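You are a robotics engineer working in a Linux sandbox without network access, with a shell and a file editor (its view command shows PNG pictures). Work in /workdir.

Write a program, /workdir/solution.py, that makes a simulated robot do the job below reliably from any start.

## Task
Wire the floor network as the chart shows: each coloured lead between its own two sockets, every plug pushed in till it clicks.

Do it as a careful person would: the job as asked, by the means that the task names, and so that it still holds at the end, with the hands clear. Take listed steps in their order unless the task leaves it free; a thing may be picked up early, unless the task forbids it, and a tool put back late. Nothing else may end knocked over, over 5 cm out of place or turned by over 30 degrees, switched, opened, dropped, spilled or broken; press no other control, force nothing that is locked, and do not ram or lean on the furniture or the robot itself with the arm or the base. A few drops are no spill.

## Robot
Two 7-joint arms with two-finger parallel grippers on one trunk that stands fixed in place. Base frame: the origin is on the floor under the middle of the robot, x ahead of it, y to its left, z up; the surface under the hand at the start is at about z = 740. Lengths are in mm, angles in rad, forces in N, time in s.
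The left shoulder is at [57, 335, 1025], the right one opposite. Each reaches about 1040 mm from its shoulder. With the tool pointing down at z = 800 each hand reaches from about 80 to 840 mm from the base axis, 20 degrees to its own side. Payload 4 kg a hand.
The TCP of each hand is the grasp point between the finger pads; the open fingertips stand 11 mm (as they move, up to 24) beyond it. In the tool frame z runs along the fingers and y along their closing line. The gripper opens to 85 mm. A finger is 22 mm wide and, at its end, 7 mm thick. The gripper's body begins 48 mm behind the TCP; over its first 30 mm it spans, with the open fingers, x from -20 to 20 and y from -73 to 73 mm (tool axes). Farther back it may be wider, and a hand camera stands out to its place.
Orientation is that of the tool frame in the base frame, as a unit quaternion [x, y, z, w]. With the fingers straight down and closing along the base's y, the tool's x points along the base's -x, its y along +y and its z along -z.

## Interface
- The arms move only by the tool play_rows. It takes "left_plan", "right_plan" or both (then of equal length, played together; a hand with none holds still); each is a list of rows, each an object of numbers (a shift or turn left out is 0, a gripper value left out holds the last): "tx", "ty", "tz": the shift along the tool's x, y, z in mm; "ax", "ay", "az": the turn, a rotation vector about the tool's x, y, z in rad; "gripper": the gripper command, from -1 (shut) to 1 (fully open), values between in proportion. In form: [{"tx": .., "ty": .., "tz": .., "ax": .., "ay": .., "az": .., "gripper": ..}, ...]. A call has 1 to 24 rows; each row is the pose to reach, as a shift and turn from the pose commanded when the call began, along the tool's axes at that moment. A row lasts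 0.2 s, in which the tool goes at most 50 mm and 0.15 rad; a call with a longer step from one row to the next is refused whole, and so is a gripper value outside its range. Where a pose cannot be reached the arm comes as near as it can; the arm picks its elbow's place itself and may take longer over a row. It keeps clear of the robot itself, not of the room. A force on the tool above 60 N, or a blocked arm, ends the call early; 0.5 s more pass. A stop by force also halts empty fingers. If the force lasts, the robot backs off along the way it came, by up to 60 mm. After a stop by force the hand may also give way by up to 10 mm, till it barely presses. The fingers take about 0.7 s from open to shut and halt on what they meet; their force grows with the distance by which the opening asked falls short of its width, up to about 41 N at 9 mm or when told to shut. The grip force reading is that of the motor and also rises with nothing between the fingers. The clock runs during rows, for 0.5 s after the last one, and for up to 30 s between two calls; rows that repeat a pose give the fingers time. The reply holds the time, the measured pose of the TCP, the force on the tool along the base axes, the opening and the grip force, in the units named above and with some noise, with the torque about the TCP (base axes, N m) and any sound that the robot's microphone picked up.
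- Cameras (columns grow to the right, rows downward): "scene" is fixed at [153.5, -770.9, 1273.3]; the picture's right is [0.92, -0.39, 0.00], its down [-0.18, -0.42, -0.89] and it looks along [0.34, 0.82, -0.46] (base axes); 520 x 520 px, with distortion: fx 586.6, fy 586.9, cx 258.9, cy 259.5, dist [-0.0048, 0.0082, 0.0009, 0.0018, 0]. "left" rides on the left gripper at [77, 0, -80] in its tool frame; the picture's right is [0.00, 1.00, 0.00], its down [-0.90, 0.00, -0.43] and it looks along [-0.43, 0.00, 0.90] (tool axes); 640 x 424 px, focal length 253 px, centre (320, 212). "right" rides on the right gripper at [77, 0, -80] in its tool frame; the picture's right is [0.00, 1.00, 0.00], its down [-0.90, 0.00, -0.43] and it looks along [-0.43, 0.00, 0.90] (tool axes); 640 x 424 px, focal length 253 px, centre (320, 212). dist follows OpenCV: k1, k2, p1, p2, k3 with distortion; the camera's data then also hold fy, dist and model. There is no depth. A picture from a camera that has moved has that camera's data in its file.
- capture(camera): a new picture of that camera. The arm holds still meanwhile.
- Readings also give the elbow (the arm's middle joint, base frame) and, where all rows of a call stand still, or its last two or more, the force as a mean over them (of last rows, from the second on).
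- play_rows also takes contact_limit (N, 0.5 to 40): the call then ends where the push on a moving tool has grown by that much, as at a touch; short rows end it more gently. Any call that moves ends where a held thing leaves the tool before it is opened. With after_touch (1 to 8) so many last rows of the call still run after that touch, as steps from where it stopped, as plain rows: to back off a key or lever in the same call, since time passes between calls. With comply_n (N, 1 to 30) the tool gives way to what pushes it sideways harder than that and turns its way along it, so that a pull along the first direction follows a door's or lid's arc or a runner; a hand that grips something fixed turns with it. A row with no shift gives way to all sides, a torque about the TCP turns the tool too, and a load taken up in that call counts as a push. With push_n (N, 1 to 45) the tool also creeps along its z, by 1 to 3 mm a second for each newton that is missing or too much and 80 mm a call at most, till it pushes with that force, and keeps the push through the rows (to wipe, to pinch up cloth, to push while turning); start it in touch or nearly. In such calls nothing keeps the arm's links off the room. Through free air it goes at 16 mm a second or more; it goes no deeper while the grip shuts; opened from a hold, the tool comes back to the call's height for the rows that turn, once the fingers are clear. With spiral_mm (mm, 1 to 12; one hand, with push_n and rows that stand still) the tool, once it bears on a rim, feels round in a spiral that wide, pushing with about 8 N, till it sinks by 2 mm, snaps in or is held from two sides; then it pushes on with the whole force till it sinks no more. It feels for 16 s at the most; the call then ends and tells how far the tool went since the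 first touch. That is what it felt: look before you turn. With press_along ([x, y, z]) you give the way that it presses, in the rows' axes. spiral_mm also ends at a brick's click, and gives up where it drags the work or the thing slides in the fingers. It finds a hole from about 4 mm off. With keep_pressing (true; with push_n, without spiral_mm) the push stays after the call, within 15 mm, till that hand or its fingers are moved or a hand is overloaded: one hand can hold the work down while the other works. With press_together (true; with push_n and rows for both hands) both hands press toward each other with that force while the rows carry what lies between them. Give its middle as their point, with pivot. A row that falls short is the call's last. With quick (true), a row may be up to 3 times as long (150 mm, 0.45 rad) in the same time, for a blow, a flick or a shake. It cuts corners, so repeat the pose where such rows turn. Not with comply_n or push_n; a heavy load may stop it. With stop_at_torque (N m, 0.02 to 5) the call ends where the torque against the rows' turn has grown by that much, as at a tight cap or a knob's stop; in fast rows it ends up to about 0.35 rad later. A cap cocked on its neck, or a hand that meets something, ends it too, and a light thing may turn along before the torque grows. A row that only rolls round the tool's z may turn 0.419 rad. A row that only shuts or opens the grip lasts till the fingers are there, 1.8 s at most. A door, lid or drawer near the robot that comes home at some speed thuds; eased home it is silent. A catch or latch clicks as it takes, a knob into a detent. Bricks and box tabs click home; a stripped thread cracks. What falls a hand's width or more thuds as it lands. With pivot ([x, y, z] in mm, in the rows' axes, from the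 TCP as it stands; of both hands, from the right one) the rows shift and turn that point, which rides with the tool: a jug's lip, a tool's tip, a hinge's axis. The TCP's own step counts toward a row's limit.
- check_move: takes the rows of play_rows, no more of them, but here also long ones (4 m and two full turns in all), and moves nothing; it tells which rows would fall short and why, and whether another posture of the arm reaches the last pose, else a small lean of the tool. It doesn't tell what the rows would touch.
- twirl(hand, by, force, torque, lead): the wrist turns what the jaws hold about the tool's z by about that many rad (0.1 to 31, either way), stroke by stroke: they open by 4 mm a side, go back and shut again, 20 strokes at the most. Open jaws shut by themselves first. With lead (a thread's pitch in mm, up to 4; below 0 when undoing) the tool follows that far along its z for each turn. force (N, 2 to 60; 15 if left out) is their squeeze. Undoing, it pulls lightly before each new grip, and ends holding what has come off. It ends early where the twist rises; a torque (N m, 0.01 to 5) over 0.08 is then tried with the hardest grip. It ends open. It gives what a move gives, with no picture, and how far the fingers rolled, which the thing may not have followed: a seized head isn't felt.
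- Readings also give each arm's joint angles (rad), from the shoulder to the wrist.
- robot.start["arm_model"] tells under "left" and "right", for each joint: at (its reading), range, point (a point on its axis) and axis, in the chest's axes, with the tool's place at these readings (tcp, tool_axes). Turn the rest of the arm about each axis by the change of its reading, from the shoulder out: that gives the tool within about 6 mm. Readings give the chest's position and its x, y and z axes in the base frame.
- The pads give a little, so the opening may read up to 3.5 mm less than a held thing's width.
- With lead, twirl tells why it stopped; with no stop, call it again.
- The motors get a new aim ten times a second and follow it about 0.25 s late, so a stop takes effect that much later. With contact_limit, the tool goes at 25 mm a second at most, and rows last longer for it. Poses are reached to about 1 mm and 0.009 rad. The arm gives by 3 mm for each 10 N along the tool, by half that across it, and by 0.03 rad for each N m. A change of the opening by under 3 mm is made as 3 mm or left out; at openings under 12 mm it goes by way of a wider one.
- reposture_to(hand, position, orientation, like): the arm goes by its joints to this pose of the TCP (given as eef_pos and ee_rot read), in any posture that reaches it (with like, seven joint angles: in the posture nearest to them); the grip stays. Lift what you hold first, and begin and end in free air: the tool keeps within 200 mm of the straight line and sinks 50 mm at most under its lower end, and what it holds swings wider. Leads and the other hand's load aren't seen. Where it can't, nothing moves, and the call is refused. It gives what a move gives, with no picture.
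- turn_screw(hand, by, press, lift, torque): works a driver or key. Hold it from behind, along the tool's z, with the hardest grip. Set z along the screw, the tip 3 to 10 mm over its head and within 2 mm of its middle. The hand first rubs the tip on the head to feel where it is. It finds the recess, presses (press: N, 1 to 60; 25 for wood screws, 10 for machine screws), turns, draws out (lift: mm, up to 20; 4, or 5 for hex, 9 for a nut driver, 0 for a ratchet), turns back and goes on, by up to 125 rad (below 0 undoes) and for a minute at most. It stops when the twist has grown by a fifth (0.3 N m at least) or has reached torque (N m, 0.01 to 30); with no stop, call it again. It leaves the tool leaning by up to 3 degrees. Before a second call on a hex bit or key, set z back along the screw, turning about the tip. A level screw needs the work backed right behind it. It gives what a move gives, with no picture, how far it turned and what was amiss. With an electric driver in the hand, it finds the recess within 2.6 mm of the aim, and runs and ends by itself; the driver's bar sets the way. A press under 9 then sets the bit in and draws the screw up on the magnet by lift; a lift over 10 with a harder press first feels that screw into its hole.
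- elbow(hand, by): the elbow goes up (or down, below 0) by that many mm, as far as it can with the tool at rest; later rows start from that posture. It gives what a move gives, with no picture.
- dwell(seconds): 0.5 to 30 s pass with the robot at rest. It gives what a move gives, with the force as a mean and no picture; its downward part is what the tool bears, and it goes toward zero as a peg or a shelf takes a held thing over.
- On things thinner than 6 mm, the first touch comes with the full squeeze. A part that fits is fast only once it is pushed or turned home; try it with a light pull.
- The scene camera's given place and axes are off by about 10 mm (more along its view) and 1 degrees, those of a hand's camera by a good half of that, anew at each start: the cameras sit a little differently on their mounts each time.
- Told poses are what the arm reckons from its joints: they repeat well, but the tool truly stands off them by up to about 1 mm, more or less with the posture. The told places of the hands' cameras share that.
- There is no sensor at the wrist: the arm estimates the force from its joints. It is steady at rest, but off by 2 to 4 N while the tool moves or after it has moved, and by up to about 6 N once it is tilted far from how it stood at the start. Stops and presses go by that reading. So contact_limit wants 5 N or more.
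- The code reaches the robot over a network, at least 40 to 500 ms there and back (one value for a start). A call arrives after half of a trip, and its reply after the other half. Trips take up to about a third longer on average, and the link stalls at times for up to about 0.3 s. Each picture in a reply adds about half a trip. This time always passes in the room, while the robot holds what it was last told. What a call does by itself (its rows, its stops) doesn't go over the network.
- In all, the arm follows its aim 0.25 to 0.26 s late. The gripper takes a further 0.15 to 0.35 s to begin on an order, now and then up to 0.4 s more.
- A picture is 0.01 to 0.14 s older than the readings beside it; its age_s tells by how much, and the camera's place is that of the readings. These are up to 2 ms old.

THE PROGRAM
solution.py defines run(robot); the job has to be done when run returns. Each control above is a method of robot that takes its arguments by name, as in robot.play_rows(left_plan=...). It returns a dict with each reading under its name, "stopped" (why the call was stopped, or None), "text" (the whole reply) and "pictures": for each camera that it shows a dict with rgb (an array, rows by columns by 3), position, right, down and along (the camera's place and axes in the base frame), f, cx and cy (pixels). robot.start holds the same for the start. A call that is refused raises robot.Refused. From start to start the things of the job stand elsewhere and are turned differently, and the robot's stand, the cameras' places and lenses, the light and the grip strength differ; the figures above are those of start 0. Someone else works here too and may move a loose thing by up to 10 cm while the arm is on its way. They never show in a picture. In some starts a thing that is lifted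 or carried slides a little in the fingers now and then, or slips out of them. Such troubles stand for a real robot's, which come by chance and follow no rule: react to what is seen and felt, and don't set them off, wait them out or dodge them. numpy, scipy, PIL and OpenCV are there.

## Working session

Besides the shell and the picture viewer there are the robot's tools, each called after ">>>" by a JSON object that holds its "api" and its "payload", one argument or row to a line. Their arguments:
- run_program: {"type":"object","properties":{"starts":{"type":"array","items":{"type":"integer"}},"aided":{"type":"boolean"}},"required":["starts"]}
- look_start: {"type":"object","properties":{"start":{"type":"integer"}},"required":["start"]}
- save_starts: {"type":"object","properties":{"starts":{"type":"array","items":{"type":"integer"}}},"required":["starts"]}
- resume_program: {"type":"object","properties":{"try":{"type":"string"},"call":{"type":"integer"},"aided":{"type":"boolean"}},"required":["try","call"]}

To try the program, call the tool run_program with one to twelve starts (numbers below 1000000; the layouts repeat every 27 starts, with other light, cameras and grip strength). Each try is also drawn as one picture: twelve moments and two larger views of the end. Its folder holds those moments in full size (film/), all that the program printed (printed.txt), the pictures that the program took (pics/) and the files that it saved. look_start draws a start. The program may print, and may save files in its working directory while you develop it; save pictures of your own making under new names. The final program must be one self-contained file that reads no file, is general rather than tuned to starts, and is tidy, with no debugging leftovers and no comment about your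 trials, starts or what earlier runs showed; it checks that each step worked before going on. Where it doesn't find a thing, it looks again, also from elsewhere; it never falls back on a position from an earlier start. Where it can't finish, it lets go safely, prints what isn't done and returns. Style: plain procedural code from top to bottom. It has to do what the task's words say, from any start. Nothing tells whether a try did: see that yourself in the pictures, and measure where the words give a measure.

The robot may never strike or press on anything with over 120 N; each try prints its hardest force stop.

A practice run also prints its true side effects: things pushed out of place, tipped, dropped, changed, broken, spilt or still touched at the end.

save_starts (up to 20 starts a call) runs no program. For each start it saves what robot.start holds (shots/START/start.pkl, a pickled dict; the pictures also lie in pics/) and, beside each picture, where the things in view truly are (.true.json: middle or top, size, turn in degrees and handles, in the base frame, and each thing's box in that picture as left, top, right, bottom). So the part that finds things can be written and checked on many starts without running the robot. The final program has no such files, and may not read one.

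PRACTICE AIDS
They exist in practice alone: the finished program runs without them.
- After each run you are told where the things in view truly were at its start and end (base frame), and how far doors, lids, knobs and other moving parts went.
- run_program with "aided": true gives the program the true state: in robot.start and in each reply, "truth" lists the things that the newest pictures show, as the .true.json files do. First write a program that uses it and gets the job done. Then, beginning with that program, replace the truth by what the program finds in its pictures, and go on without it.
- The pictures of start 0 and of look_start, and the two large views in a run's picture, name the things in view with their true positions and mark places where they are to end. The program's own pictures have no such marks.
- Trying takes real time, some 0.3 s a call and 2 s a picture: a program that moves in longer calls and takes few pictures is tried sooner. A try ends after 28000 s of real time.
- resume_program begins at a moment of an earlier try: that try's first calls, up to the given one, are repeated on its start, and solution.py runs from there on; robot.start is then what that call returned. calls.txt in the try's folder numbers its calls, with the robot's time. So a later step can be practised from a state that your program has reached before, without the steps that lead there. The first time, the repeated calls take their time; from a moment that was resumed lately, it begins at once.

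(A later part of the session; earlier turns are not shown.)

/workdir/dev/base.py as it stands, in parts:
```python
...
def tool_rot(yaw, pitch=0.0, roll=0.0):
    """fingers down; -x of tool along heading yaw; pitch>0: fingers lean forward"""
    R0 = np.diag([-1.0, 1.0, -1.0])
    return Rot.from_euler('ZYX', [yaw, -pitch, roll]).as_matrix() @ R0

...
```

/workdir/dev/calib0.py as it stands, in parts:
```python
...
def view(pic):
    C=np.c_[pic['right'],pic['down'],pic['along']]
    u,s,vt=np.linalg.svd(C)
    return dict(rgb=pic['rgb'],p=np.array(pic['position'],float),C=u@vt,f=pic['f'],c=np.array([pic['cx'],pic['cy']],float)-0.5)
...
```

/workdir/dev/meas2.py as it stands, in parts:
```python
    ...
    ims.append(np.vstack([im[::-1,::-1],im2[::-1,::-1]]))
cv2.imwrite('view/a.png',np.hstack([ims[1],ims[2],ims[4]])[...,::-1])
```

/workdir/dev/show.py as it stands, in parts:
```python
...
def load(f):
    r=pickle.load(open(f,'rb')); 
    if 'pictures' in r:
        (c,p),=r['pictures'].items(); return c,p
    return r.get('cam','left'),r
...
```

```bash
cd /workdir; python3 -c "
import pickle,numpy as np
for s in (1,2,7,12,17,25):
    d=pickle.load(open(f'runs/008_start{s}/survey.pkl','rb'))
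    print(s,np.round(d['arm']['left']['at'],2),np.round(d['arm']['right']['at'],2))
    for a,b in zip(d['views'][::2],d['views'][1::2]):
        print('  ',np.round(a['reading']['left_joint angles'],2),np.round(a['reading']['left_elbow']),np.round(b['reading']['right_joint angles'],2),np.round(b['reading']['right_elbow']))
"
```

```text
1 [ 2.09 -0.66  1.34  1.58  0.64  1.71  2.43] [ 0.2   0.41 -0.51  1.42  0.2   1.37  2.43]
   [ 2.42 -0.65  1.56  1.86  0.76  1.3   2.08] [ 257.  487. 1362.] [-0.09  0.24 -0.48  1.81  0.17  1.03  2.68] [ 155. -345. 1434.]
   [ 2.35 -0.84  1.6   2.2   1.21  0.94  2.25] [ 286.  541. 1310.] [-0.33  0.37 -0.68  2.15  0.41  0.43  3.  ] [ 197. -384. 1419.]
   [ 2.67 -0.61  1.9   2.37  1.56  0.87  1.14] [ 275.  424. 1374.] [0.94 0.32 0.59 2.36 0.71 0.09 1.94] [ 146. -225. 1423.]
   [ 2.92 -0.92  2.    1.61  0.87  1.5   1.53] [ 387.  387. 1284.] [0.52 0.63 0.13 1.59 0.12 1.17 2.17] [ 279. -211. 1364.]
   [ 2.74 -0.69  2.11  1.81  0.77  1.11  0.79] [ 309.  418. 1353.] [ 0.54  0.48  0.35  1.8  -0.08  0.89  1.56] [ 232. -233. 1396.]
2 [ 0.39  0.37  0.95  1.5  -0.3   1.43 -2.58] [-0.05  0.46  0.64  1.43 -0.28  1.34 -2.44]
   [ 1.19  0.33  1.16  1.85 -0.33  1.08 -3.06] [ 121.  203. 1421.] [ 1.19  0.32  1.15  1.85 -0.32  1.08 -3.07] [ 120. -204. 1422.]
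   [ 0.64  0.3   0.53  2.19 -0.59  0.47 -2.28] [ 166.  259. 1426.] [ 0.64  0.3   0.54  2.19 -0.61  0.48 -2.25] [ 167. -259. 1425.]
   [ 1.18  0.39  0.91  2.37 -0.78  0.11 -2.87] [ 129.  182. 1413.] [ 1.2   0.39  0.93  2.36 -0.78  0.12 -2.87] [ 128. -179. 1412.]
   [ 1.08  1.5   2.02  1.61 -1.15  1.97 -2.94] [ 271.  -34. 1048.] [ 1.23  1.14  1.62  1.75 -0.91  1.45 -3.06] [ 202.   29. 1193.]
   [ 1.07  1.5   2.02  1.64 -1.17  1.97 -3.02] [ 276.  -31. 1050.] [ 1.22  1.14  1.62  1.75 -0.91  1.45 -3.06] [ 202.   28. 1194.]
7 [ 0.06  0.22  0.45  1.49 -0.09  1.45 -2.76] [ 0.83  0.34  0.05  1.32 -0.02  1.48  2.36]
   [ 1.18  0.32  1.15  1.85 -0.33  1.08 -3.06] [ 121.  204. 1422.] [ 0.44  0.2   0.17  1.83 -0.01  1.02  2.87] [ 139. -299. 1437.]
   [ 0.64  0.3   0.54  2.19 -0.58  0.47 -2.3 ] [ 167.  258. 1425.] [-0.3   0.35 -0.63  2.16  0.35  0.41  3.06] [ 194. -378. 1421.]
   [ 1.18  0.38  0.91  2.37 -0.83  0.1  -2.8 ] [ 129.  183. 1413.] [0.95 0.32 0.59 2.36 0.74 0.1  1.9 ] [ 145. -223. 1423.]
   [ 1.14  1.32  1.78  1.61 -1.    1.74 -3.06] [ 244.  -36. 1123.] [0.57 0.63 0.22 1.59 0.07 1.16 2.23] [ 274. -200. 1363.]
   [ 1.03  1.55  2.1   1.65 -1.22  2.05 -3.06] [ 289.  -23. 1029.] [0.57 0.6  0.28 1.64 0.   1.1  2.06] [ 264. -207. 1372.]
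12 [ 0.43  0.65 -0.27  0.75  0.16  1.76  2.53] [ 0.57  0.39  1.16  1.46 -0.35  1.52 -2.56]
   [ 0.08  0.22 -0.27  1.82  0.11  1.02  2.75] [ 148.  329. 1436.] [ 1.3   0.44  1.4   1.86 -0.48  1.14 -2.89] [ 120. -156. 1403.]
   [-0.3   0.36 -0.64  2.15  0.36  0.43  3.06] [ 196.  378. 1420.] [ 0.82  0.33  0.76  2.2  -0.73  0.52 -2.14] [ 162. -231. 1421.]
   [0.96 0.32 0.61 2.36 0.63 0.09 2.  ] [ 143.  223. 1423.] [ 1.22  0.4   0.97  2.37 -0.95  0.14 -2.69] [ 126. -174. 1410.]
   [0.58 0.63 0.23 1.6  0.06 1.15 2.24] [ 272.  198. 1363.] [ 1.13  1.32  1.77  1.61 -1.    1.74 -3.06] [ 245.   35. 1124.]
   [ 0.57  0.59  0.29  1.65 -0.    1.09  2.07] [ 262.  206. 1373.] [ 1.03  1.55  2.1   1.66 -1.22  2.05 -3.06] [ 288.   24. 1029.]
17 [ 0.67  0.39  1.06  1.44 -0.34  1.5  -2.76] [ 0.14  0.39 -0.54  1.45  0.2   1.36  2.44]
   [ 1.26  0.38  1.29  1.86 -0.4   1.1  -2.98] [ 118.  179. 1414.] [-0.12  0.24 -0.52  1.82  0.18  1.02  2.68] [ 154. -348. 1435.]
   [ 0.76  0.32  0.7   2.19 -0.7   0.52 -2.17] [ 164.  240. 1422.] [-0.35  0.38 -0.71  2.15  0.44  0.44  2.97] [ 199. -388. 1418.]
   [ 1.2   0.39  0.93  2.37 -0.9   0.12 -2.75] [ 128.  179. 1412.] [0.94 0.32 0.58 2.37 0.78 0.09 1.86] [ 144. -226. 1424.]
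   [ 1.14  1.32  1.78  1.61 -1.    1.74 -3.06] [ 244.  -36. 1123.] [0.5  0.64 0.1  1.58 0.13 1.18 2.17] [ 283. -215. 1363.]
   [ 1.03  1.55  2.1   1.66 -1.22  2.05 -3.06] [ 289.  -23. 1029.] [0.49 0.59 0.16 1.63 0.07 1.11 2.  ] [ 271. -224. 1373.]
25 [-0.11  0.3  -0.39  1.43  0.11  1.43  2.86] [-0.33  0.4  -1.12  1.43  0.36  1.53  2.38]
   [-0.04  0.23 -0.42  1.81  0.15  1.03  2.7 ] [ 154.  340. 1435.] [-0.51  0.39 -1.1   1.8   0.44  1.1   2.41] [ 190. -413. 1416.]
   [-0.32  0.36 -0.67  2.15  0.4   0.42  3.03] [ 197.  383. 1419.] [-0.58  0.51 -1.06  2.15  0.81  0.56  2.62] [ 222. -446. 1395.]
   [0.96 0.32 0.61 2.37 0.7  0.09 1.92] [ 144.  221. 1423.] [ 0.2   0.32 -0.34  2.34  1.41  0.38  1.24] [ 188. -310. 1425.]
   [0.52 0.63 0.14 1.58 0.11 1.17 2.2 ] [ 280.  211. 1364.] [ 0.09  0.71 -0.57  1.56  0.52  1.28  1.81] [ 333. -313. 1345.]
   [ 0.56  0.48  0.36  1.8  -0.08  0.89  1.56] [ 230.  231. 1397.] [ 0.03  0.51 -0.39  1.78  0.36  0.94  1.14] [ 264. -330. 1393.]
```

```bash
cd /workdir; cat > dev/vis.py <<'EOF'
import numpy as np, cv2
from scipy.spatial.transform import Rotation as Rot
from scipy.optimize import least_squares
np.set_printoptions(precision=3, suppress=True, linewidth=170)

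def make_view(pic, mount=np.zeros(6)):
    u, _, vt = np.linalg.svd(np.c_[pic['right'], pic['down'], pic['along']])
    axes = u @ vt
    return dict(rgb=pic['rgb'], f=pic['f'], c=np.array([pic['cx'], pic['cy']]) - 0.5,
                p=np.asarray(pic['position'], float) + axes @ mount[:3], R=axes @ Rot.from_rotvec(mount[3:]).as_matrix())

def project(view, points):
    q = (points - view['p']) @ view['R']
    return q[..., :2] / np.maximum(q[..., 2:], 1.0) * view['f'] + view['c']

def on_plane(view, pixels, z):
    d = np.concatenate([(pixels - view['c']) / view['f'], np.ones(pixels.shape[:-1] + (1,))], -1) @ view['R'].T
    return view['p'] + d * ((z - view['p'][2]) / d[..., 2:])

def resample(view, origin, da, db, shape, image=None):
    """out[i, j] shows the point origin + i da + j db"""
    K = np.array([[view['f'], 0, view['c'][0]], [0, view['f'], view['c'][1]], [0, 0, 1]])
    H = K @ view['R'].T @ np.c_[db, da, np.asarray(origin) - view['p']]
    image = view['rgb'] if image is None else image
    flags = cv2.INTER_LINEAR | cv2.WARP_INVERSE_MAP
    out = cv2.warpPerspective(image, H, shape[::-1], flags=flags)
    seen = cv2.warpPerspective(free_pixels(view), H, shape[::-1], flags=flags) == 255
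    ahead = np.add.outer(H[2, 1] * np.arange(shape[0]), H[2, 0] * np.arange(shape[1])) + H[2, 2] > 0
    return out, seen & ahead

def free_pixels(view):
    if 'free' not in view:
        g = cv2.GaussianBlur(view['rgb'].max(-1), (0, 0), 1.0)
        dark = cv2.morphologyEx((g < 0.45 * np.median(g)).astype(np.uint8), cv2.MORPH_OPEN, np.ones((3, 3)))
        n, lab = cv2.connectedComponents(dark)
        own = np.isin(lab, np.setdiff1d(lab[-3:], [0]))
        own[:235] = False
        view['free'] = np.where(cv2.dilate(own.astype(np.uint8), np.ones((13, 13))) > 0, 0, 255).astype(np.uint8)
    return view['free']

def peak_offset(r, i, j):
    return np.array([0.5 * (r[i - 1, j] - r[i + 1, j]) / (r[i - 1, j] - 2 * r[i, j] + r[i + 1, j] - 1e-9),
                     0.5 * (r[i, j - 1] - r[i, j + 1]) / (r[i, j - 1] - 2 * r[i, j] + r[i, j + 1] - 1e-9)])

def calibrate(pics, middle, prior=0.0):
    mount, top = np.zeros(6), 740.0
    shape, half = (620, 700), 12
    for search in (24, 5, 3):
        views = [make_view(p, mount) for p in pics]
        origin = np.array([middle[0] - 310, middle[1] - 350, top])
        maps = []
        for v in views:
            im, seen = resample(v, origin, [1, 0, 0], [0, 1, 0], shape)
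            lg = np.log(im.astype(np.float32) + 8)
            g = lg.mean(-1)
            tint = cv2.GaussianBlur(lg - g[..., None], (0, 0), 1.5)
            plain = np.abs(tint - np.median(tint[seen], 0)).max(-1) < 0.15
            fine = cv2.GaussianBlur(g, (0, 0), 0.8) - cv2.GaussianBlur(g, (0, 0), 5)
            good = (seen & plain & (np.abs(fine) < 0.4)).astype(np.uint8)
            maps.append((fine, cv2.erode(good, np.ones((2 * half + 1,) * 2)) > 0))
        pairs = []
        r = half + search
        for i in range(len(views)):
            for j in range(i):
                found = []
                for a, b in np.argwhere((maps[i][1] & maps[j][1])[40:-40:18, 40:-40:18]) * 18 + 40:
                    score = cv2.matchTemplate(maps[j][0][a - r:a + r + 1, b - r:b + r + 1],
                                              maps[i][0][a - half:a + half + 1, b - half:b + half + 1], cv2.TM_CCOEFF_NORMED)
                    k, l = np.unravel_index(score.argmax(), score.shape)
                    if score[k, l] > 0.65 and 0 < k < 2 * search and 0 < l < 2 * search:
                        found.append([[a, b, 0], [*([a + k - search, b + l - search] + peak_offset(score, k, l)), 0]])
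                if found:
                    found = np.array(found) + origin
                    pairs.append((i, j, project(views[i], found[:, 0]), project(views[j], found[:, 1])))
        def misfit(x):
            vs = [make_view(p, x[:6]) for p in pics]
            return np.concatenate([(on_plane(vs[i], a, x[6]) - on_plane(vs[j], b, x[6]))[:, :2].ravel() for i, j, a, b in pairs])
        fit = least_squares(lambda x: np.r_[misfit(x), np.full(100, prior * (x[6] - 740))], np.r_[mount, top], loss='cauchy', f_scale=2.0 if search > 10 else 0.5, x_scale='jac')
        mount, top = fit.x[:6], fit.x[6]
    return mount, top, len(fit.fun) // 2, np.median(np.abs(fit.fun))
EOF
cat > dev/t_cal.py <<'EOF'
from vis import *
import pickle,glob,time
for f in sorted(glob.glob('runs/008_*/survey.pkl')):
    d=pickle.load(open(f,'rb')); out={}
    for h,s in (('left',1),('right',-1)):
        t=time.time()
        pics=[v['pic'] for v in d['views'] if v['hand']==h]
        out[h]=calibrate(pics,(500,s*200))
        m2=calibrate(pics,(500,s*200),0.5)
        print(f.split('/')[1],h,out[h][0],np.round(out[h][1:],2),'prior',m2[0]-out[h][0],np.round(m2[1:],2),round(time.time()-t,1))
    pickle.dump(out,open(f.replace('survey.pkl','cal.pk'),'wb'))
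EOF
python3 dev/t_cal.py
```

```text
008_start1 left [ -6.721   0.664 -13.181   0.006   0.004  -0.004] [ 739.58 1273.      0.2 ] prior [ 0.024  0.156  0.008  0.     0.    -0.   ] [ 739.77 1274.      0.2 ] 2.8
008_start1 right [ 2.22   3.459 10.526 -0.002  0.002 -0.004] [ 738.97 1121.      0.2 ] prior [-0.017  0.286 -0.188  0.     0.    -0.   ] [ 739.35 1119.      0.24] 2.6
008_start12 left [ 0.787 -4.668  0.605 -0.011 -0.01  -0.   ] [ 740.95 1652.      0.1 ] prior [-0.021 -0.237 -0.014 -0.    -0.     0.   ] [ 740.69 1651.      0.11] 3.1
008_start12 right [-3.062  8.523  7.064  0.001 -0.016  0.007] [740.96 860.     0.17] prior [ 0.123 -0.465  0.015 -0.     0.    -0.   ] [740.46 843.     0.2 ] 2.4
008_start13 left [-3.649  3.558 -6.528  0.006 -0.     0.   ] [ 739.31 1269.      0.08] prior [ 0.021  0.112 -0.003  0.    -0.     0.   ] [ 739.46 1267.      0.09] 2.7
008_start13 right [ 5.241  3.001 -0.772  0.003  0.006 -0.008] [ 739.4 1267.     0.1] prior [-0.022  0.102  0.007  0.    -0.     0.   ] [ 739.54 1270.      0.11] 2.8
008_start14 left [-4.646 -1.572  1.659  0.004 -0.004  0.007] [ 739.5  2294.      0.12] prior [ 0.014  0.068  0.008  0.     0.    -0.   ] [ 739.58 2292.      0.12] 3.6
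008_start14 right [-0.57  -3.599  8.903  0.013  0.002  0.011] [ 740.11 1090.      0.11] prior [ 0.005 -0.023 -0.002 -0.     0.    -0.   ] [ 740.07 1091.      0.1 ] 2.7
008_start17 left [4.142 4.74  5.39  0.009 0.007 0.005] [ 740.22 1127.      0.14] prior [-0.03  -0.098 -0.013 -0.     0.     0.   ] [ 740.11 1127.      0.14] 2.6
008_start17 right [-5.243 -3.908 -4.246 -0.006 -0.002  0.008] [739.36 750.     0.07] prior [-0.024  0.501 -0.175  0.001  0.     0.   ] [739.75 745.     0.09] 2.3
008_start19 left [-1.567 -6.23   4.238  0.005  0.008  0.001] [ 740.53 1170.      0.12] prior [-0.    -0.119  0.021 -0.    -0.     0.   ] [ 740.39 1166.      0.13] 2.7
008_start19 right [-1.428 -1.219 10.614  0.004 -0.002 -0.009] [ 739.88 1194.      0.3 ] prior [-0.001  0.047 -0.023  0.     0.    -0.   ] [ 739.93 1193.      0.29] 2.7
008_start2 left [2.18  2.729 9.956 0.004 0.001 0.014] [ 741.23 1152.      0.09] prior [-0.121 -0.316  0.017 -0.    -0.     0.   ] [ 740.86 1156.      0.1 ] 2.7
008_start2 right [-6.988 -2.854 13.015  0.     0.002 -0.002] [ 740.6  1625.      0.12] prior [ 0.028 -0.223  0.065 -0.    -0.    -0.   ] [ 740.39 1626.      0.13] 3.1
008_start23 left [-2.278  0.568 -8.991  0.002  0.001 -0.009] [ 740.74 1497.      0.2 ] prior [-0.039 -0.153 -0.05  -0.     0.    -0.   ] [ 740.51 1498.      0.22] 3.0
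008_start23 right [-2.891  4.862 -7.931  0.005 -0.007  0.007] [ 740.7  1822.      0.16] prior [ 0.032 -0.086 -0.011 -0.    -0.     0.   ] [ 740.57 1826.      0.17] 3.2
008_start25 left [-9.81  -3.514 16.259  0.004 -0.003  0.004] [ 739.92 1010.      0.17] prior [ 0.012  0.022  0.     0.    -0.    -0.   ] [ 739.95 1010.      0.17] 3.1
008_start25 right [  0.663   3.91  -10.562   0.003   0.005  -0.002] [ 739.24 1520.      0.14] prior [-0.027  0.107  0.027  0.     0.    -0.   ] [ 739.39 1520.      0.15] 2.9
008_start3 left [ 0.486  1.849 -1.44   0.002  0.001 -0.01 ] [ 740.06 1400.      0.06] prior [-0.003 -0.007  0.001 -0.     0.    -0.   ] [ 740.05 1398.      0.06] 2.8
008_start3 right [-0.766 -7.447  3.055  0.001  0.007 -0.006] [ 739.87 1805.      0.2 ] prior [-0.006  0.026 -0.001  0.     0.     0.   ] [ 739.91 1804.      0.2 ] 3.5
008_start5 left [-0.441 -5.362 19.064  0.008 -0.006  0.001] [ 740.79 1482.      0.14] prior [-0.037 -0.116 -0.02  -0.    -0.     0.   ] [ 740.6  1481.      0.16] 3.2
008_start5 right [ 0.672 -0.465 -6.977 -0.001  0.003  0.005] [ 738.94 2045.      0.18] prior [-0.04   0.124 -0.005  0.     0.     0.   ] [ 739.09 2044.      0.19] 3.4
008_start7 left [-1.656  2.98  10.059  0.004 -0.004  0.007] [ 739.51 1133.      0.07] prior [ 0.061  0.181 -0.002  0.     0.    -0.   ] [ 739.73 1135.      0.09] 2.6
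008_start7 right [ 6.744 -2.511 -0.104 -0.004  0.006  0.004] [ 740.74 2100.      0.13] prior [ 0.039 -0.139  0.004 -0.    -0.    -0.   ] [ 740.57 2097.      0.13] 3.4
```

```bash
cd /workdir; cat >> dev/vis.py <<'EOF'

SOCKET_Z = 42.0
SOCKETS = {**{f'ROOM {201 + i}': -278.0 + 32 * i for i in range(6)},
           **{f'HUB {n}': -32.0 + 32 * i for i, n in enumerate(['1', '2', '3', '4', '5', 'UP'])},
           'MODEM LAN': 238.0, 'MODEM LINE': 270.0}

def heading(yaw):
    return np.array([np.cos(yaw), np.sin(yaw), 0.0])

def rough_board(views, top):
    res, n = 2.0, 800
    origin = np.array([600 - n * res / 2, -n * res / 2, top + SOCKET_Z])
    total, count = np.zeros((n, n), np.float32), np.zeros((n, n), np.float32)
    for v in views:
        g = np.log(cv2.GaussianBlur(v['rgb'].max(-1).astype(np.float32), (0, 0), 0.7) + 8)
        pit = cv2.morphologyEx(g, cv2.MORPH_BLACKHAT, np.ones((1, 25)))
        im, seen = resample(v, origin, [res, 0, 0], [0, res, 0], (n, n), np.minimum(pit, 0.8))
        total += im * seen; count += seen
    dark = total / (count + 0.5)
    along = np.arange(-300, 294, res)
    comb = np.zeros(len(along), np.float32)
    for u in SOCKETS.values():
        comb += 2.0 * (np.abs(along + 6 - 0 + u) < 8) - (np.abs(along + 6 + u) < 16)
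    best = (-1,)
    for yaw in np.radians(np.arange(-35, 35, 0.5)):
        M = cv2.getRotationMatrix2D((n / 2, n / 2), np.degrees(yaw), 1)
        turned = cv2.warpAffine(dark, M, (n, n), flags=cv2.INTER_LINEAR | cv2.WARP_INVERSE_MAP)
        score = cv2.matchTemplate(turned, np.tile(comb, (4, 1)), cv2.TM_CCORR)
        i, j = np.unravel_index(score.argmax(), score.shape)
        if score[i, j] > best[0]:
            col, row = M @ [j + (-6 - along[0]) / res, i + 1.5, 1]
            best = (score[i, j] / 1, origin + [row * res, col * res, 0], yaw)
    return best, dark
EOF
cat > dev/t_board.py <<'EOF'
from vis import *
import pickle,glob,time
ims=[]
for f in sorted(glob.glob('runs/008_*/survey.pkl')):
    d=pickle.load(open(f,'rb')); cal=pickle.load(open(f.replace('survey.pkl','cal.pk'),'rb'))
    V=[make_view(v['pic'],cal[v['hand']][0]) for v in d['views']]
    t=time.time(); (sc,o,yaw),dark=rough_board(V,740.)
    print(f,sc,o,np.degrees(yaw),time.time()-t)
    e=heading(yaw-np.pi/2)
    F=[resample(v,o-330*e+[0,0,30],[0,0,-1/2.5],e/2.5,(130,1650)) for v in V]
    A=np.array([np.where(s[...,None],i,np.nan) for i,s in F])
    im=np.nan_to_num(np.nanmedian(A,0)).astype(np.uint8)
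    for u in SOCKETS.values(): cv2.drawMarker(im,(int((u+330)*2.5),75),(255,0,0),cv2.MARKER_CROSS,8)
    ims.append(im)
cv2.imwrite('view/a.png',np.vstack(ims)[...,::-1])
EOF
python3 dev/t_board.py 2>&1 | grep -v Warn
```

```text
  im=np.nan_to_num(np.nanmedian(A,0)).astype(np.uint8)
runs/008_start1/survey.pkl 191.30515 [719.231 185.916 782.   ] 7.0 0.8744237422943115
runs/008_start12/survey.pkl 188.62177 [ 657.572 -203.565  782.   ] -11.5 0.8502488136291504
runs/008_start13/survey.pkl 176.63696 [655.812 -44.834 782.   ] -14.0 0.8937726020812988
runs/008_start14/survey.pkl 171.95992 [ 607.284 -120.399  782.   ] -8.5 0.864020824432373
runs/008_start17/survey.pkl 185.90356 [674.317 165.934 782.   ] 13.5 0.8581664562225342
runs/008_start19/survey.pkl 186.72801 [702.748 252.42  782.   ] 9.5 0.8537824153900146
runs/008_start2/survey.pkl 184.88599 [699.494 224.691 782.   ] 10.0 0.8523838520050049
runs/008_start23/survey.pkl 188.32011 [657.219  52.029 782.   ] 2.0 0.8445272445678711
runs/008_start25/survey.pkl 153.65924 [572.378  73.77  782.   ] 12.5 0.8625984191894531
runs/008_start3/survey.pkl 161.56277 [601.793  19.945 782.   ] -8.0 0.8462803363800049
runs/008_start5/survey.pkl 161.87488 [576.267  75.801 782.   ] 6.5 0.8469276428222656
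runs/008_start7/survey.pkl 179.89462 [603.436 219.511 782.   ] 12.000000000000002 0.8412256240844727
```

View /workdir/view/a.png

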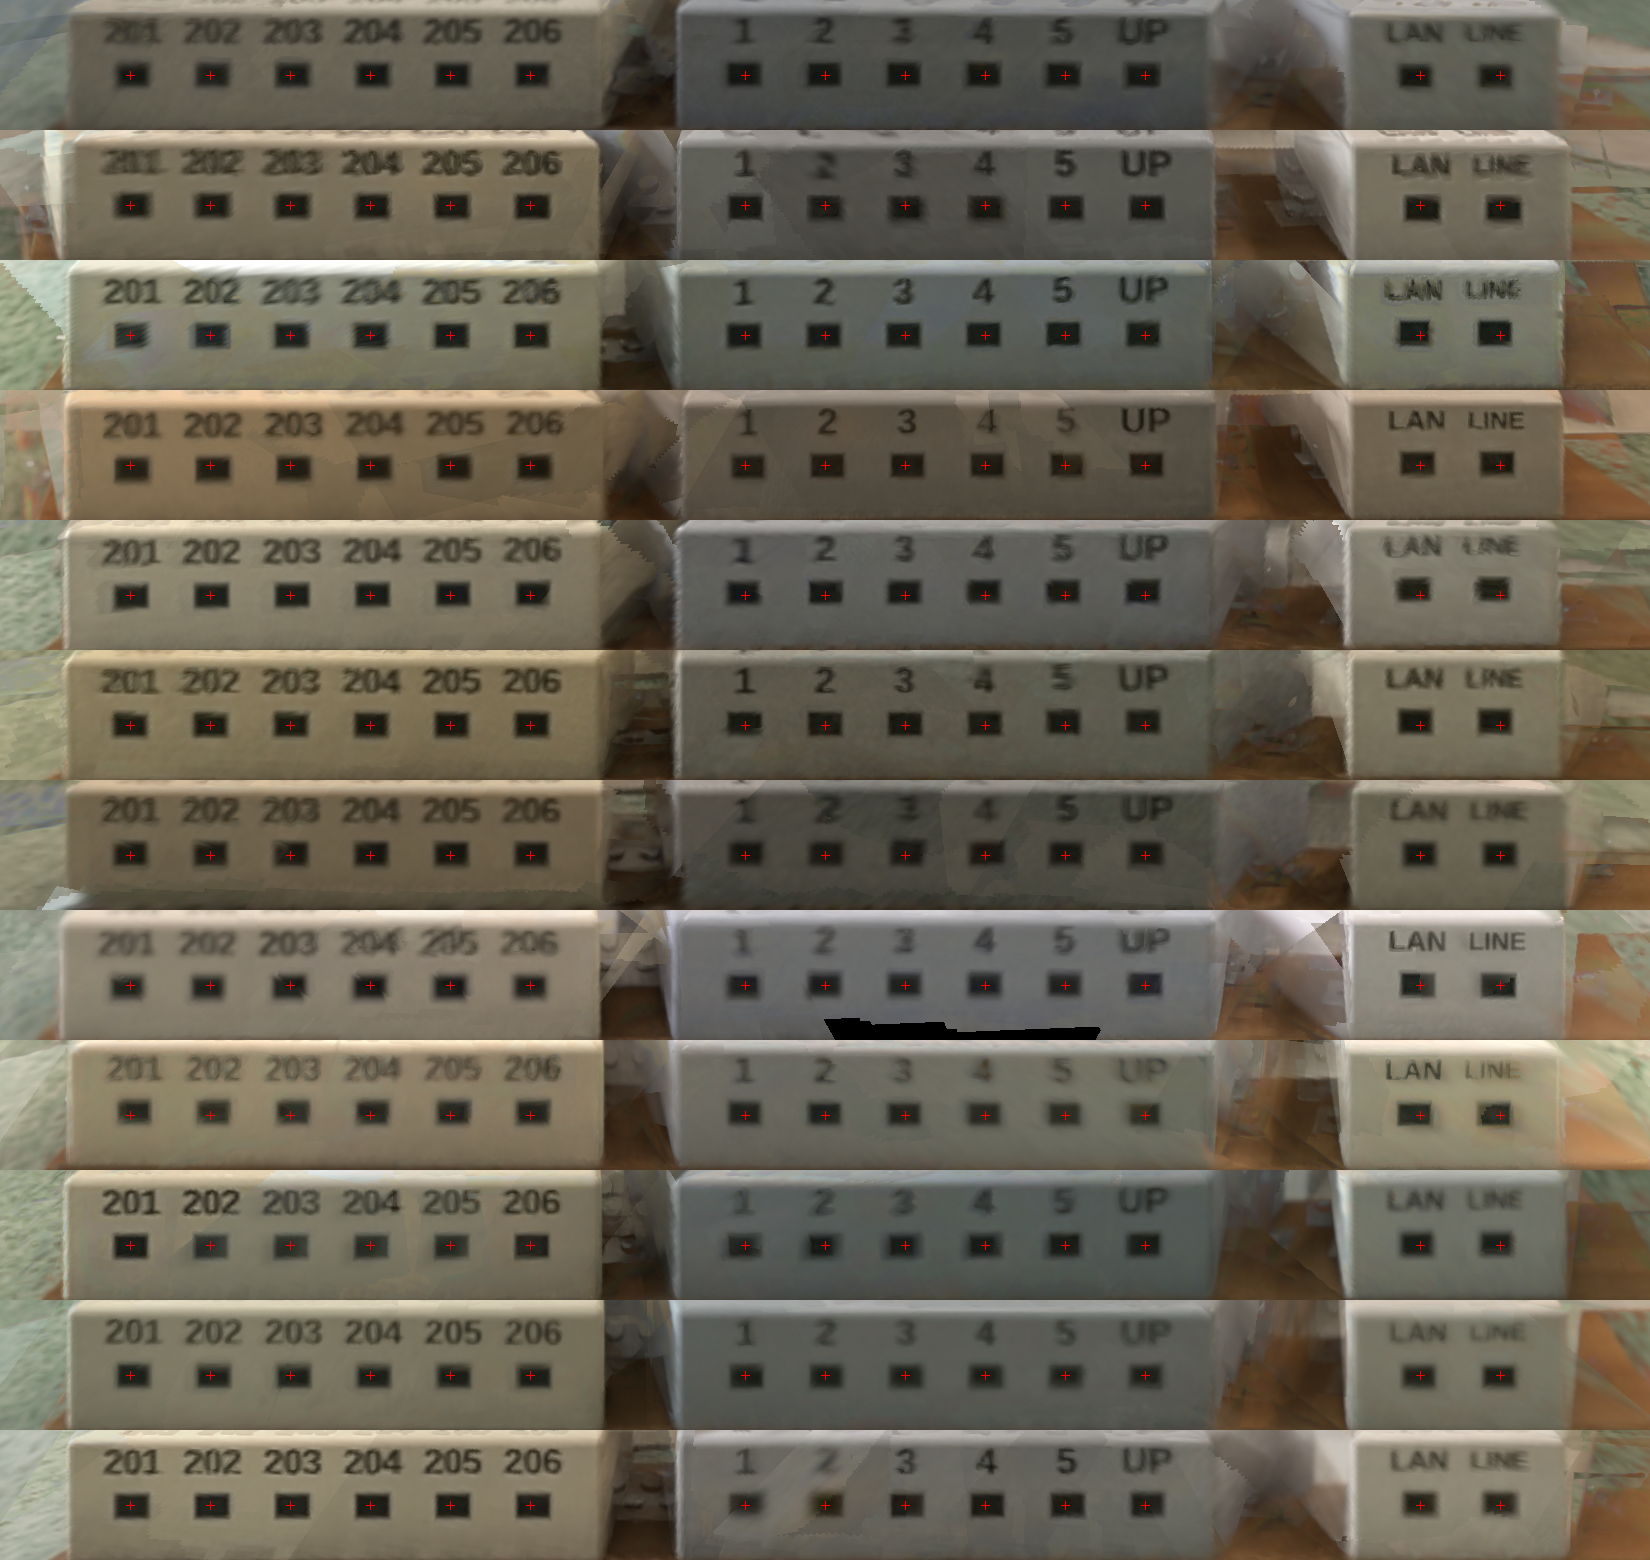

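```bash
cd /workdir; cat > dev/t_col.py <<'EOF'
from vis import *
import pickle,glob,time
rows=[]; stats={}
for f in sorted(glob.glob('runs/008_*/survey.pkl')):
    d=pickle.load(open(f,'rb')); cal=pickle.load(open(f.replace('survey.pkl','cal.pk'),'rb'))
    row=[]
    for k,vv in enumerate(d['views']):
        v=make_view(vv['pic'],cal[vv['hand']][0])
        im,seen=resample(v,[400,(150 if vv['hand']=='left' else -150)-150,740],[2,0,0],[0,2,0],(75,150))
        tab=np.median(im[seen],0) if seen.sum()>100 else None
        if tab is None: continue
        stats.setdefault('table',[]).append(np.log(tab+8))
        for t in vv['truth']:
            if 'plug' in t['name']:
                a=heading(np.radians(t['yaw']+90)); c=np.array(t['centre'])+[0,0,6]
                if np.linalg.norm(c-v['p'])>450: continue
                for nm,off in ((t['name'],0),('nose',17)):
                    p,s=resample(v,c+a*off-[2,2,2*(off>0)],[1,0,0],[0,1,0],(5,5))
                    if s.all(): stats.setdefault(nm,[]).append(np.log(np.median(p.reshape(-1,3),0)+8)-np.log(tab+8))
    for k in (0,1):
        row.append(d['views'][k]['pic']['rgb'][::-1,::-1][100:400,:])
    rows.append(cv2.resize(np.hstack(row),None,fx=0.7,fy=0.7,interpolation=cv2.INTER_AREA))
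for n,a in stats.items():
    a=np.array(a); F=np.c_[a[:,1],a[:,0]-a[:,1],a[:,2]-a[:,1]]
    print(n,len(a)); print(np.percentile(F,[0,2,50,98,100],axis=0).T)
cv2.imwrite('view/a.png',np.hstack([np.vstack(rows[:6]),np.vstack(rows[6:])])[...,::-1])
EOF
python3 dev/t_col.py
```

```text
table 120
[[ 4.595  4.696  4.963  5.224  5.333]
 [-0.126 -0.119 -0.051  0.032  0.141]
 [-0.501 -0.29  -0.17  -0.111 -0.108]]
red plug 77
[[-0.959 -0.908 -0.642  0.318  0.396]
 [ 0.233  0.298  1.001  1.196  1.213]
 [ 0.008  0.01   0.079  0.215  0.227]]
nose 443
[[-0.5   -0.018  0.281  0.544  0.633]
 [-0.147 -0.01   0.077  0.12   0.537]
 [-0.047  0.02   0.121  0.21   0.592]]
green plug 106
[[-0.973 -0.182  0.031  0.356  0.421]
 [-0.685 -0.608 -0.511 -0.12   0.053]
 [-0.447 -0.437 -0.362  0.05   0.11 ]]
yellow plug 87
[[-0.13  -0.004  0.223  0.406  0.535]
 [ 0.081  0.15   0.258  0.288  0.298]
 [-1.314 -1.299 -0.976 -0.394 -0.105]]
white plug 86
[[-0.961  0.239  0.407  0.556  0.638]
 [ 0.006  0.012  0.099  0.143  0.144]
 [ 0.057  0.065  0.096  0.164  0.195]]
blue plug 87
[[-0.545 -0.518 -0.358  0.219  0.489]
 [-0.399 -0.391 -0.29  -0.065 -0.052]
 [ 0.231  0.422  0.681  0.778  0.819]]
```

View /workdir/view/a.png

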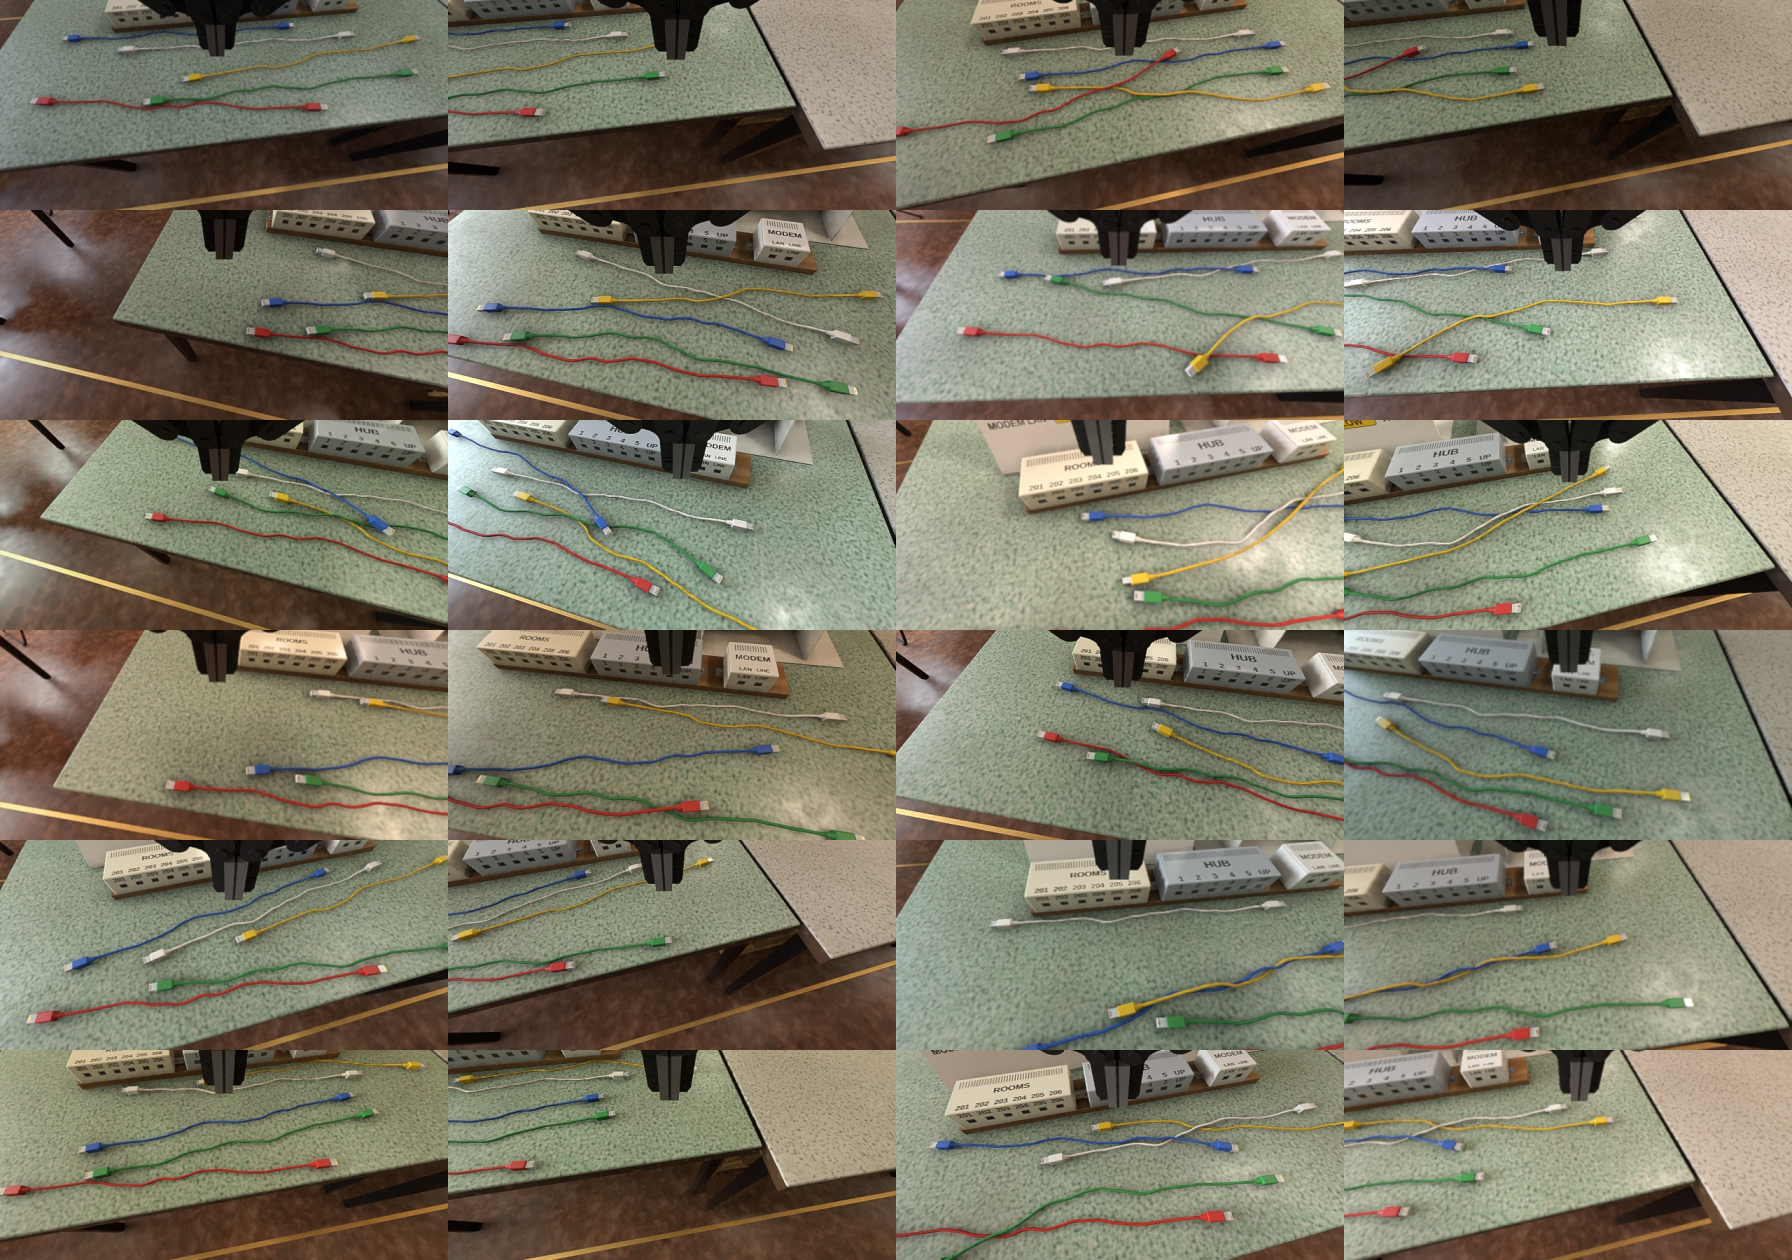

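```bash
cd /workdir; cat > dev/kin.py <<'EOF'
import numpy as np
from scipy.spatial.transform import Rotation as Rot
SIDE = {'left': 1, 'right': -1}
UP = np.array([0.0, 0.0, 1.0])

def arm_geometry(start, hand):
    model = start['arm_model'][hand]
    point = np.array(model['point'])
    joints = [point[1], point[3], point[5], np.array(model['tcp'])]
    shoulder = np.array([*point[0][:2], point[1][2]]) + start['chest position']
    return dict(side=SIDE[hand], shoulder=shoulder, links=np.linalg.norm(np.diff(joints, axis=0), axis=1), limit=np.array(model['range'])[:, 1])

def joint_angles(arm, p, R, swivel, flipped):
    """p (n,3), R (n,3,3)"""
    upper, fore, tool = arm['links']
    reach = p - tool * R[:, :, 2] - arm['shoulder']
    span = np.linalg.norm(reach, axis=1, keepdims=True)
    n = reach / span
    bend = np.arccos(np.clip((span[:, 0] ** 2 - upper ** 2 - fore ** 2) / (2 * upper * fore), -1, 1))
    lift = np.arccos(np.clip((upper ** 2 + span ** 2 - fore ** 2) / (2 * upper * span), -1, 1))
    up = UP - n[:, 2:] * n
    up /= np.linalg.norm(up, axis=1, keepdims=True)
    out = np.cos(swivel) * up + np.sin(swivel) * arm['side'] * np.cross(up, n)
    along, hinge = np.cos(lift) * n + np.sin(lift) * out, np.cross(out, n)
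    upper_rot = Rot.from_matrix(np.stack([np.cross(hinge, along), hinge, along], -1))
    wrist_rot = (upper_rot * Rot.from_rotvec(np.outer(bend, [0, 1, 0]))).inv() * Rot.from_matrix(R * [-1, -1, 1])
    wrist = wrist_rot.as_euler('ZYZ')
    if flipped:
        wrist = wrist * [1, -1, 1] + [np.pi, 0, np.pi]
    s = arm['side']
    q = np.c_[upper_rot.as_euler('ZYZ'), bend, wrist] * [-s, 1, s, 1, s, 1, s]
    return (q + np.pi) % (2 * np.pi) - np.pi

def joint_room(arm, q):
    q = np.unwrap(q, axis=0)
    return min((arm['limit'] - np.abs(q)).min(), q[:, 3].min() - 0.15, np.abs(q[:, 5]).min() - 0.1)
EOF
cat > dev/t_kin.py <<'EOF'
from kin import *
from vis import *
from base import tool_rot
import pickle,glob
st=pickle.load(open('shots/0/start.pkl','rb'))
arms={h:arm_geometry(st,h) for h in SIDE}; print(arms)
for h in SIDE:
    for sw in (0,0.2,0.4):
        print(joint_angles(arms[h],np.array([st[h+'_eef_pos']]),Rot.from_quat([st[h+'_ee_rot']]).as_matrix(),sw,False),st[h+'_joint angles'])
B={1:(719,186,7),12:(657,-203,-11.5),13:(656,-45,-14),14:(607,-120,-8.5),17:(674,166,13.5),19:(703,252,9.5),2:(699,225,10),23:(657,52,2),25:(572,74,12.5),3:(602,20,-8),5:(576,76,6.5),7:(603,220,12)}
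W={'red':('ROOM 202','HUB 3'),'green':('ROOM 203','HUB 1'),'blue':('ROOM 205','HUB 4'),'white':('ROOM 206','HUB 2'),'yellow':('HUB UP','MODEM LAN')}
def best(c,hd,sock,yaw,fams=(0,1)):
    out=[]
    for h in SIDE:
      for fl in fams:
        bb=(-9,)
        for pitch in (0.35,0.52,0.7):
            f=np.linspace(0,1,6); d=(hd-yaw+np.pi)%(2*np.pi)-np.pi
            R=np.array([tool_rot(yaw+d*(1-t),pitch) for t in f]); p=np.outer(1-f,c)+np.outer(f,sock-13*heading(yaw))+np.outer([0,1,1,1,1,0],[0,0,60])-20*R[:,:,2]
            for sw in np.arange(-0.3,1.3,0.2):
                r=joint_room(arms[h],joint_angles(arms[h],p,R,sw,fl))
                bb=max(bb,(min(r,0.4)-0.1*pitch-0.05*abs(sw-0.5),r,pitch,sw))
        out.append((h[0]+'AC'[fl],bb))
    return out
for s,(x,y,yaw) in B.items():
    d=pickle.load(open(f'runs/008_start{s}/survey.pkl','rb')); yaw=np.radians(yaw); print(s)
    for t in d['views'][0]['truth']:
        if 'plug' in t['name']:
            hd=np.radians(t['yaw']+90); end=0 if np.sin(hd)>0 else 1
            sock=np.array([x,y,782])+heading(yaw-np.pi/2)*SOCKETS[W[t['name'].split()[0]][end]]
            o=best(np.array(t['centre']),hd,sock,yaw)
            if s in (1,12,19) or max(b[1] for n,b in o)<0.3: print('  ',t['name'][:3],end,t['centre'][:2],' '.join(f'{n}:{b[1]:.2f}/{b[2]:.2f}/{b[3]:.1f}' if b[1]>0 else '   -   ' for n,b in o))
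EOF
python3 dev/t_kin.py
```

```text
{'left': {'side': 1, 'shoulder': array([  59.9,  330.2, 1024.8]), 'links': array([420.857, 314.47 , 309.5  ]), 'limit': array([3.054, 2.199, 3.054, 2.531, 3.054, 2.042, 3.054])}, 'right': {'side': -1, 'shoulder': array([  59.9, -329.8, 1024.8]), 'links': array([420.732, 314.379, 309.5  ]), 'limit': array([3.054, 2.199, 3.054, 2.531, 3.054, 2.042, 3.054])}}
[[0.118 0.241 0.    1.559 0.002 1.342 3.019]] [-0.543, 0.375, -0.935, 1.536, 0.305, 1.388, 2.721]
[[-0.329  0.277 -0.594  1.559  0.159  1.355  2.856]] [-0.543, 0.375, -0.935, 1.536, 0.305, 1.388, 2.721]
[[-0.593  0.363 -1.006  1.559  0.311  1.392  2.698]] [-0.543, 0.375, -0.935, 1.536, 0.305, 1.388, 2.721]
[[0.584 0.411 0.    1.402 0.    1.328 2.558]] [0.412, 0.428, -0.262, 1.395, 0.112, 1.332, 2.463]
[[ 0.322  0.434 -0.407  1.402  0.172  1.341  2.407]] [0.412, 0.428, -0.262, 1.395, 0.112, 1.332, 2.463]
[[ 0.117  0.494 -0.757  1.402  0.338  1.378  2.262]] [0.412, 0.428, -0.262, 1.395, 0.112, 1.332, 2.463]
1
   red 0 [491.0, 574.0] lA:0.49/0.35/0.5 lC:0.49/0.35/0.5    -       -   
   red 1 [479.0, 40.0]    -    lC:0.45/0.35/0.7 rA:0.40/0.52/0.3 rC:0.37/0.52/0.3
   gre 0 [491.0, 350.0] lA:0.50/0.35/0.5 lC:0.38/0.35/0.3    -       -   
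   gre 1 [558.0, -181.0]    -    lC:0.55/0.35/0.7 rA:0.51/0.70/0.5 rC:0.46/0.70/0.3
   yel 0 [545.0, 280.0] lA:0.79/0.35/0.5 lC:0.47/0.35/0.3    -    rC:0.44/0.52/0.9
   yel 1 [656.0, -243.0]    -    lC:0.50/0.52/0.9 rA:0.72/0.35/0.5 rC:0.75/0.35/0.5
   blu 0 [661.0, 591.0] lA:0.54/0.35/0.5 lC:0.54/0.35/0.5    -       -   
   blu 1 [703.0, 58.0] lA:0.03/0.70/-0.3 lC:0.58/0.35/0.9    -       -   
   whi 0 [624.0, 445.0] lA:0.57/0.35/0.5 lC:0.57/0.35/0.5    -       -   
   whi 1 [671.0, -88.0]    -    lC:0.39/0.35/0.7 rA:0.24/0.52/0.5 rC:0.24/0.52/0.5
12
   red 0 [450.0, 153.0] lA:0.67/0.35/0.5 lC:0.34/0.35/0.3 rA:0.38/0.70/1.1 rC:0.41/0.35/0.5
   red 1 [380.0, -378.0]    -    lC:0.46/0.52/0.7 rA:0.45/0.70/0.5 rC:0.32/0.35/0.1
   gre 0 [455.0, 43.0] lA:0.70/0.35/0.5 lC:0.27/0.35/0.3 rA:0.00/0.70/-0.3 rC:0.46/0.35/0.7
   gre 1 [371.0, -482.0]    -    lC:0.41/0.70/0.9 rA:0.38/0.70/0.5 rC:0.30/0.35/0.1
   yel 0 [525.0, -94.0]    -       -    rA:0.24/0.35/-0.3 rC:0.51/0.35/0.7
   yel 1 [533.0, -626.0]    -       -    rA:0.43/0.35/0.5 rC:0.43/0.35/0.5
   blu 0 [511.0, 118.0] lA:0.74/0.35/0.5 lC:0.41/0.35/0.3    -    rC:0.58/0.35/0.7
   blu 1 [438.0, -408.0]    -    lC:0.42/0.70/1.1 rA:0.58/0.35/0.5 rC:0.30/0.35/0.3
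   whi 0 [643.0, -29.0] lA:0.33/0.35/0.5 lC:0.33/0.35/0.5    -    rC:0.60/0.35/0.7
   whi 1 [449.0, -528.0]    -       -    rA:0.64/0.35/0.5 rC:0.41/0.35/0.5
13
14
17
   red 0 [371.0, 505.0] lA:0.29/0.35/0.5 lC:0.29/0.35/0.3    -       -   
19
   red 0 [415.0, 576.0] lA:0.46/0.35/0.5 lC:0.46/0.35/0.5    -       -   
   red 1 [463.0, 43.0]    -    lC:0.39/0.35/0.7 rA:0.42/0.52/0.3 rC:0.39/0.52/0.3
   gre 0 [445.0, 440.0] lA:0.47/0.35/0.5 lC:0.34/0.35/0.3    -       -   
   gre 1 [572.0, -80.0] lA:0.06/0.52/-0.3 lC:0.59/0.35/0.7 rA:0.37/0.70/0.5 rC:0.37/0.70/0.5
   yel 0 [669.0, 263.0] lA:0.62/0.35/0.5 lC:0.62/0.35/0.5    -       -   
   yel 1 [722.0, -261.0]    -       -    rA:0.47/0.35/0.5 rC:0.47/0.35/0.5
   blu 0 [494.0, 472.0] lA:0.50/0.35/0.5 lC:0.45/0.35/0.5    -       -   
   blu 1 [619.0, -48.0]    -    lC:0.56/0.35/0.7 rA:0.50/0.52/0.5 rC:0.50/0.52/0.5
   whi 0 [642.0, 436.0] lA:0.52/0.35/0.5 lC:0.52/0.35/0.5    -       -   
   whi 1 [692.0, -93.0] lA:0.02/0.70/0.3 lC:0.50/0.35/0.9    -       -   
2
23
25
3
5
7
   gre 0 [325.0, 473.0] lA:0.29/0.35/0.5 lC:0.13/0.52/0.1    -       -   
```

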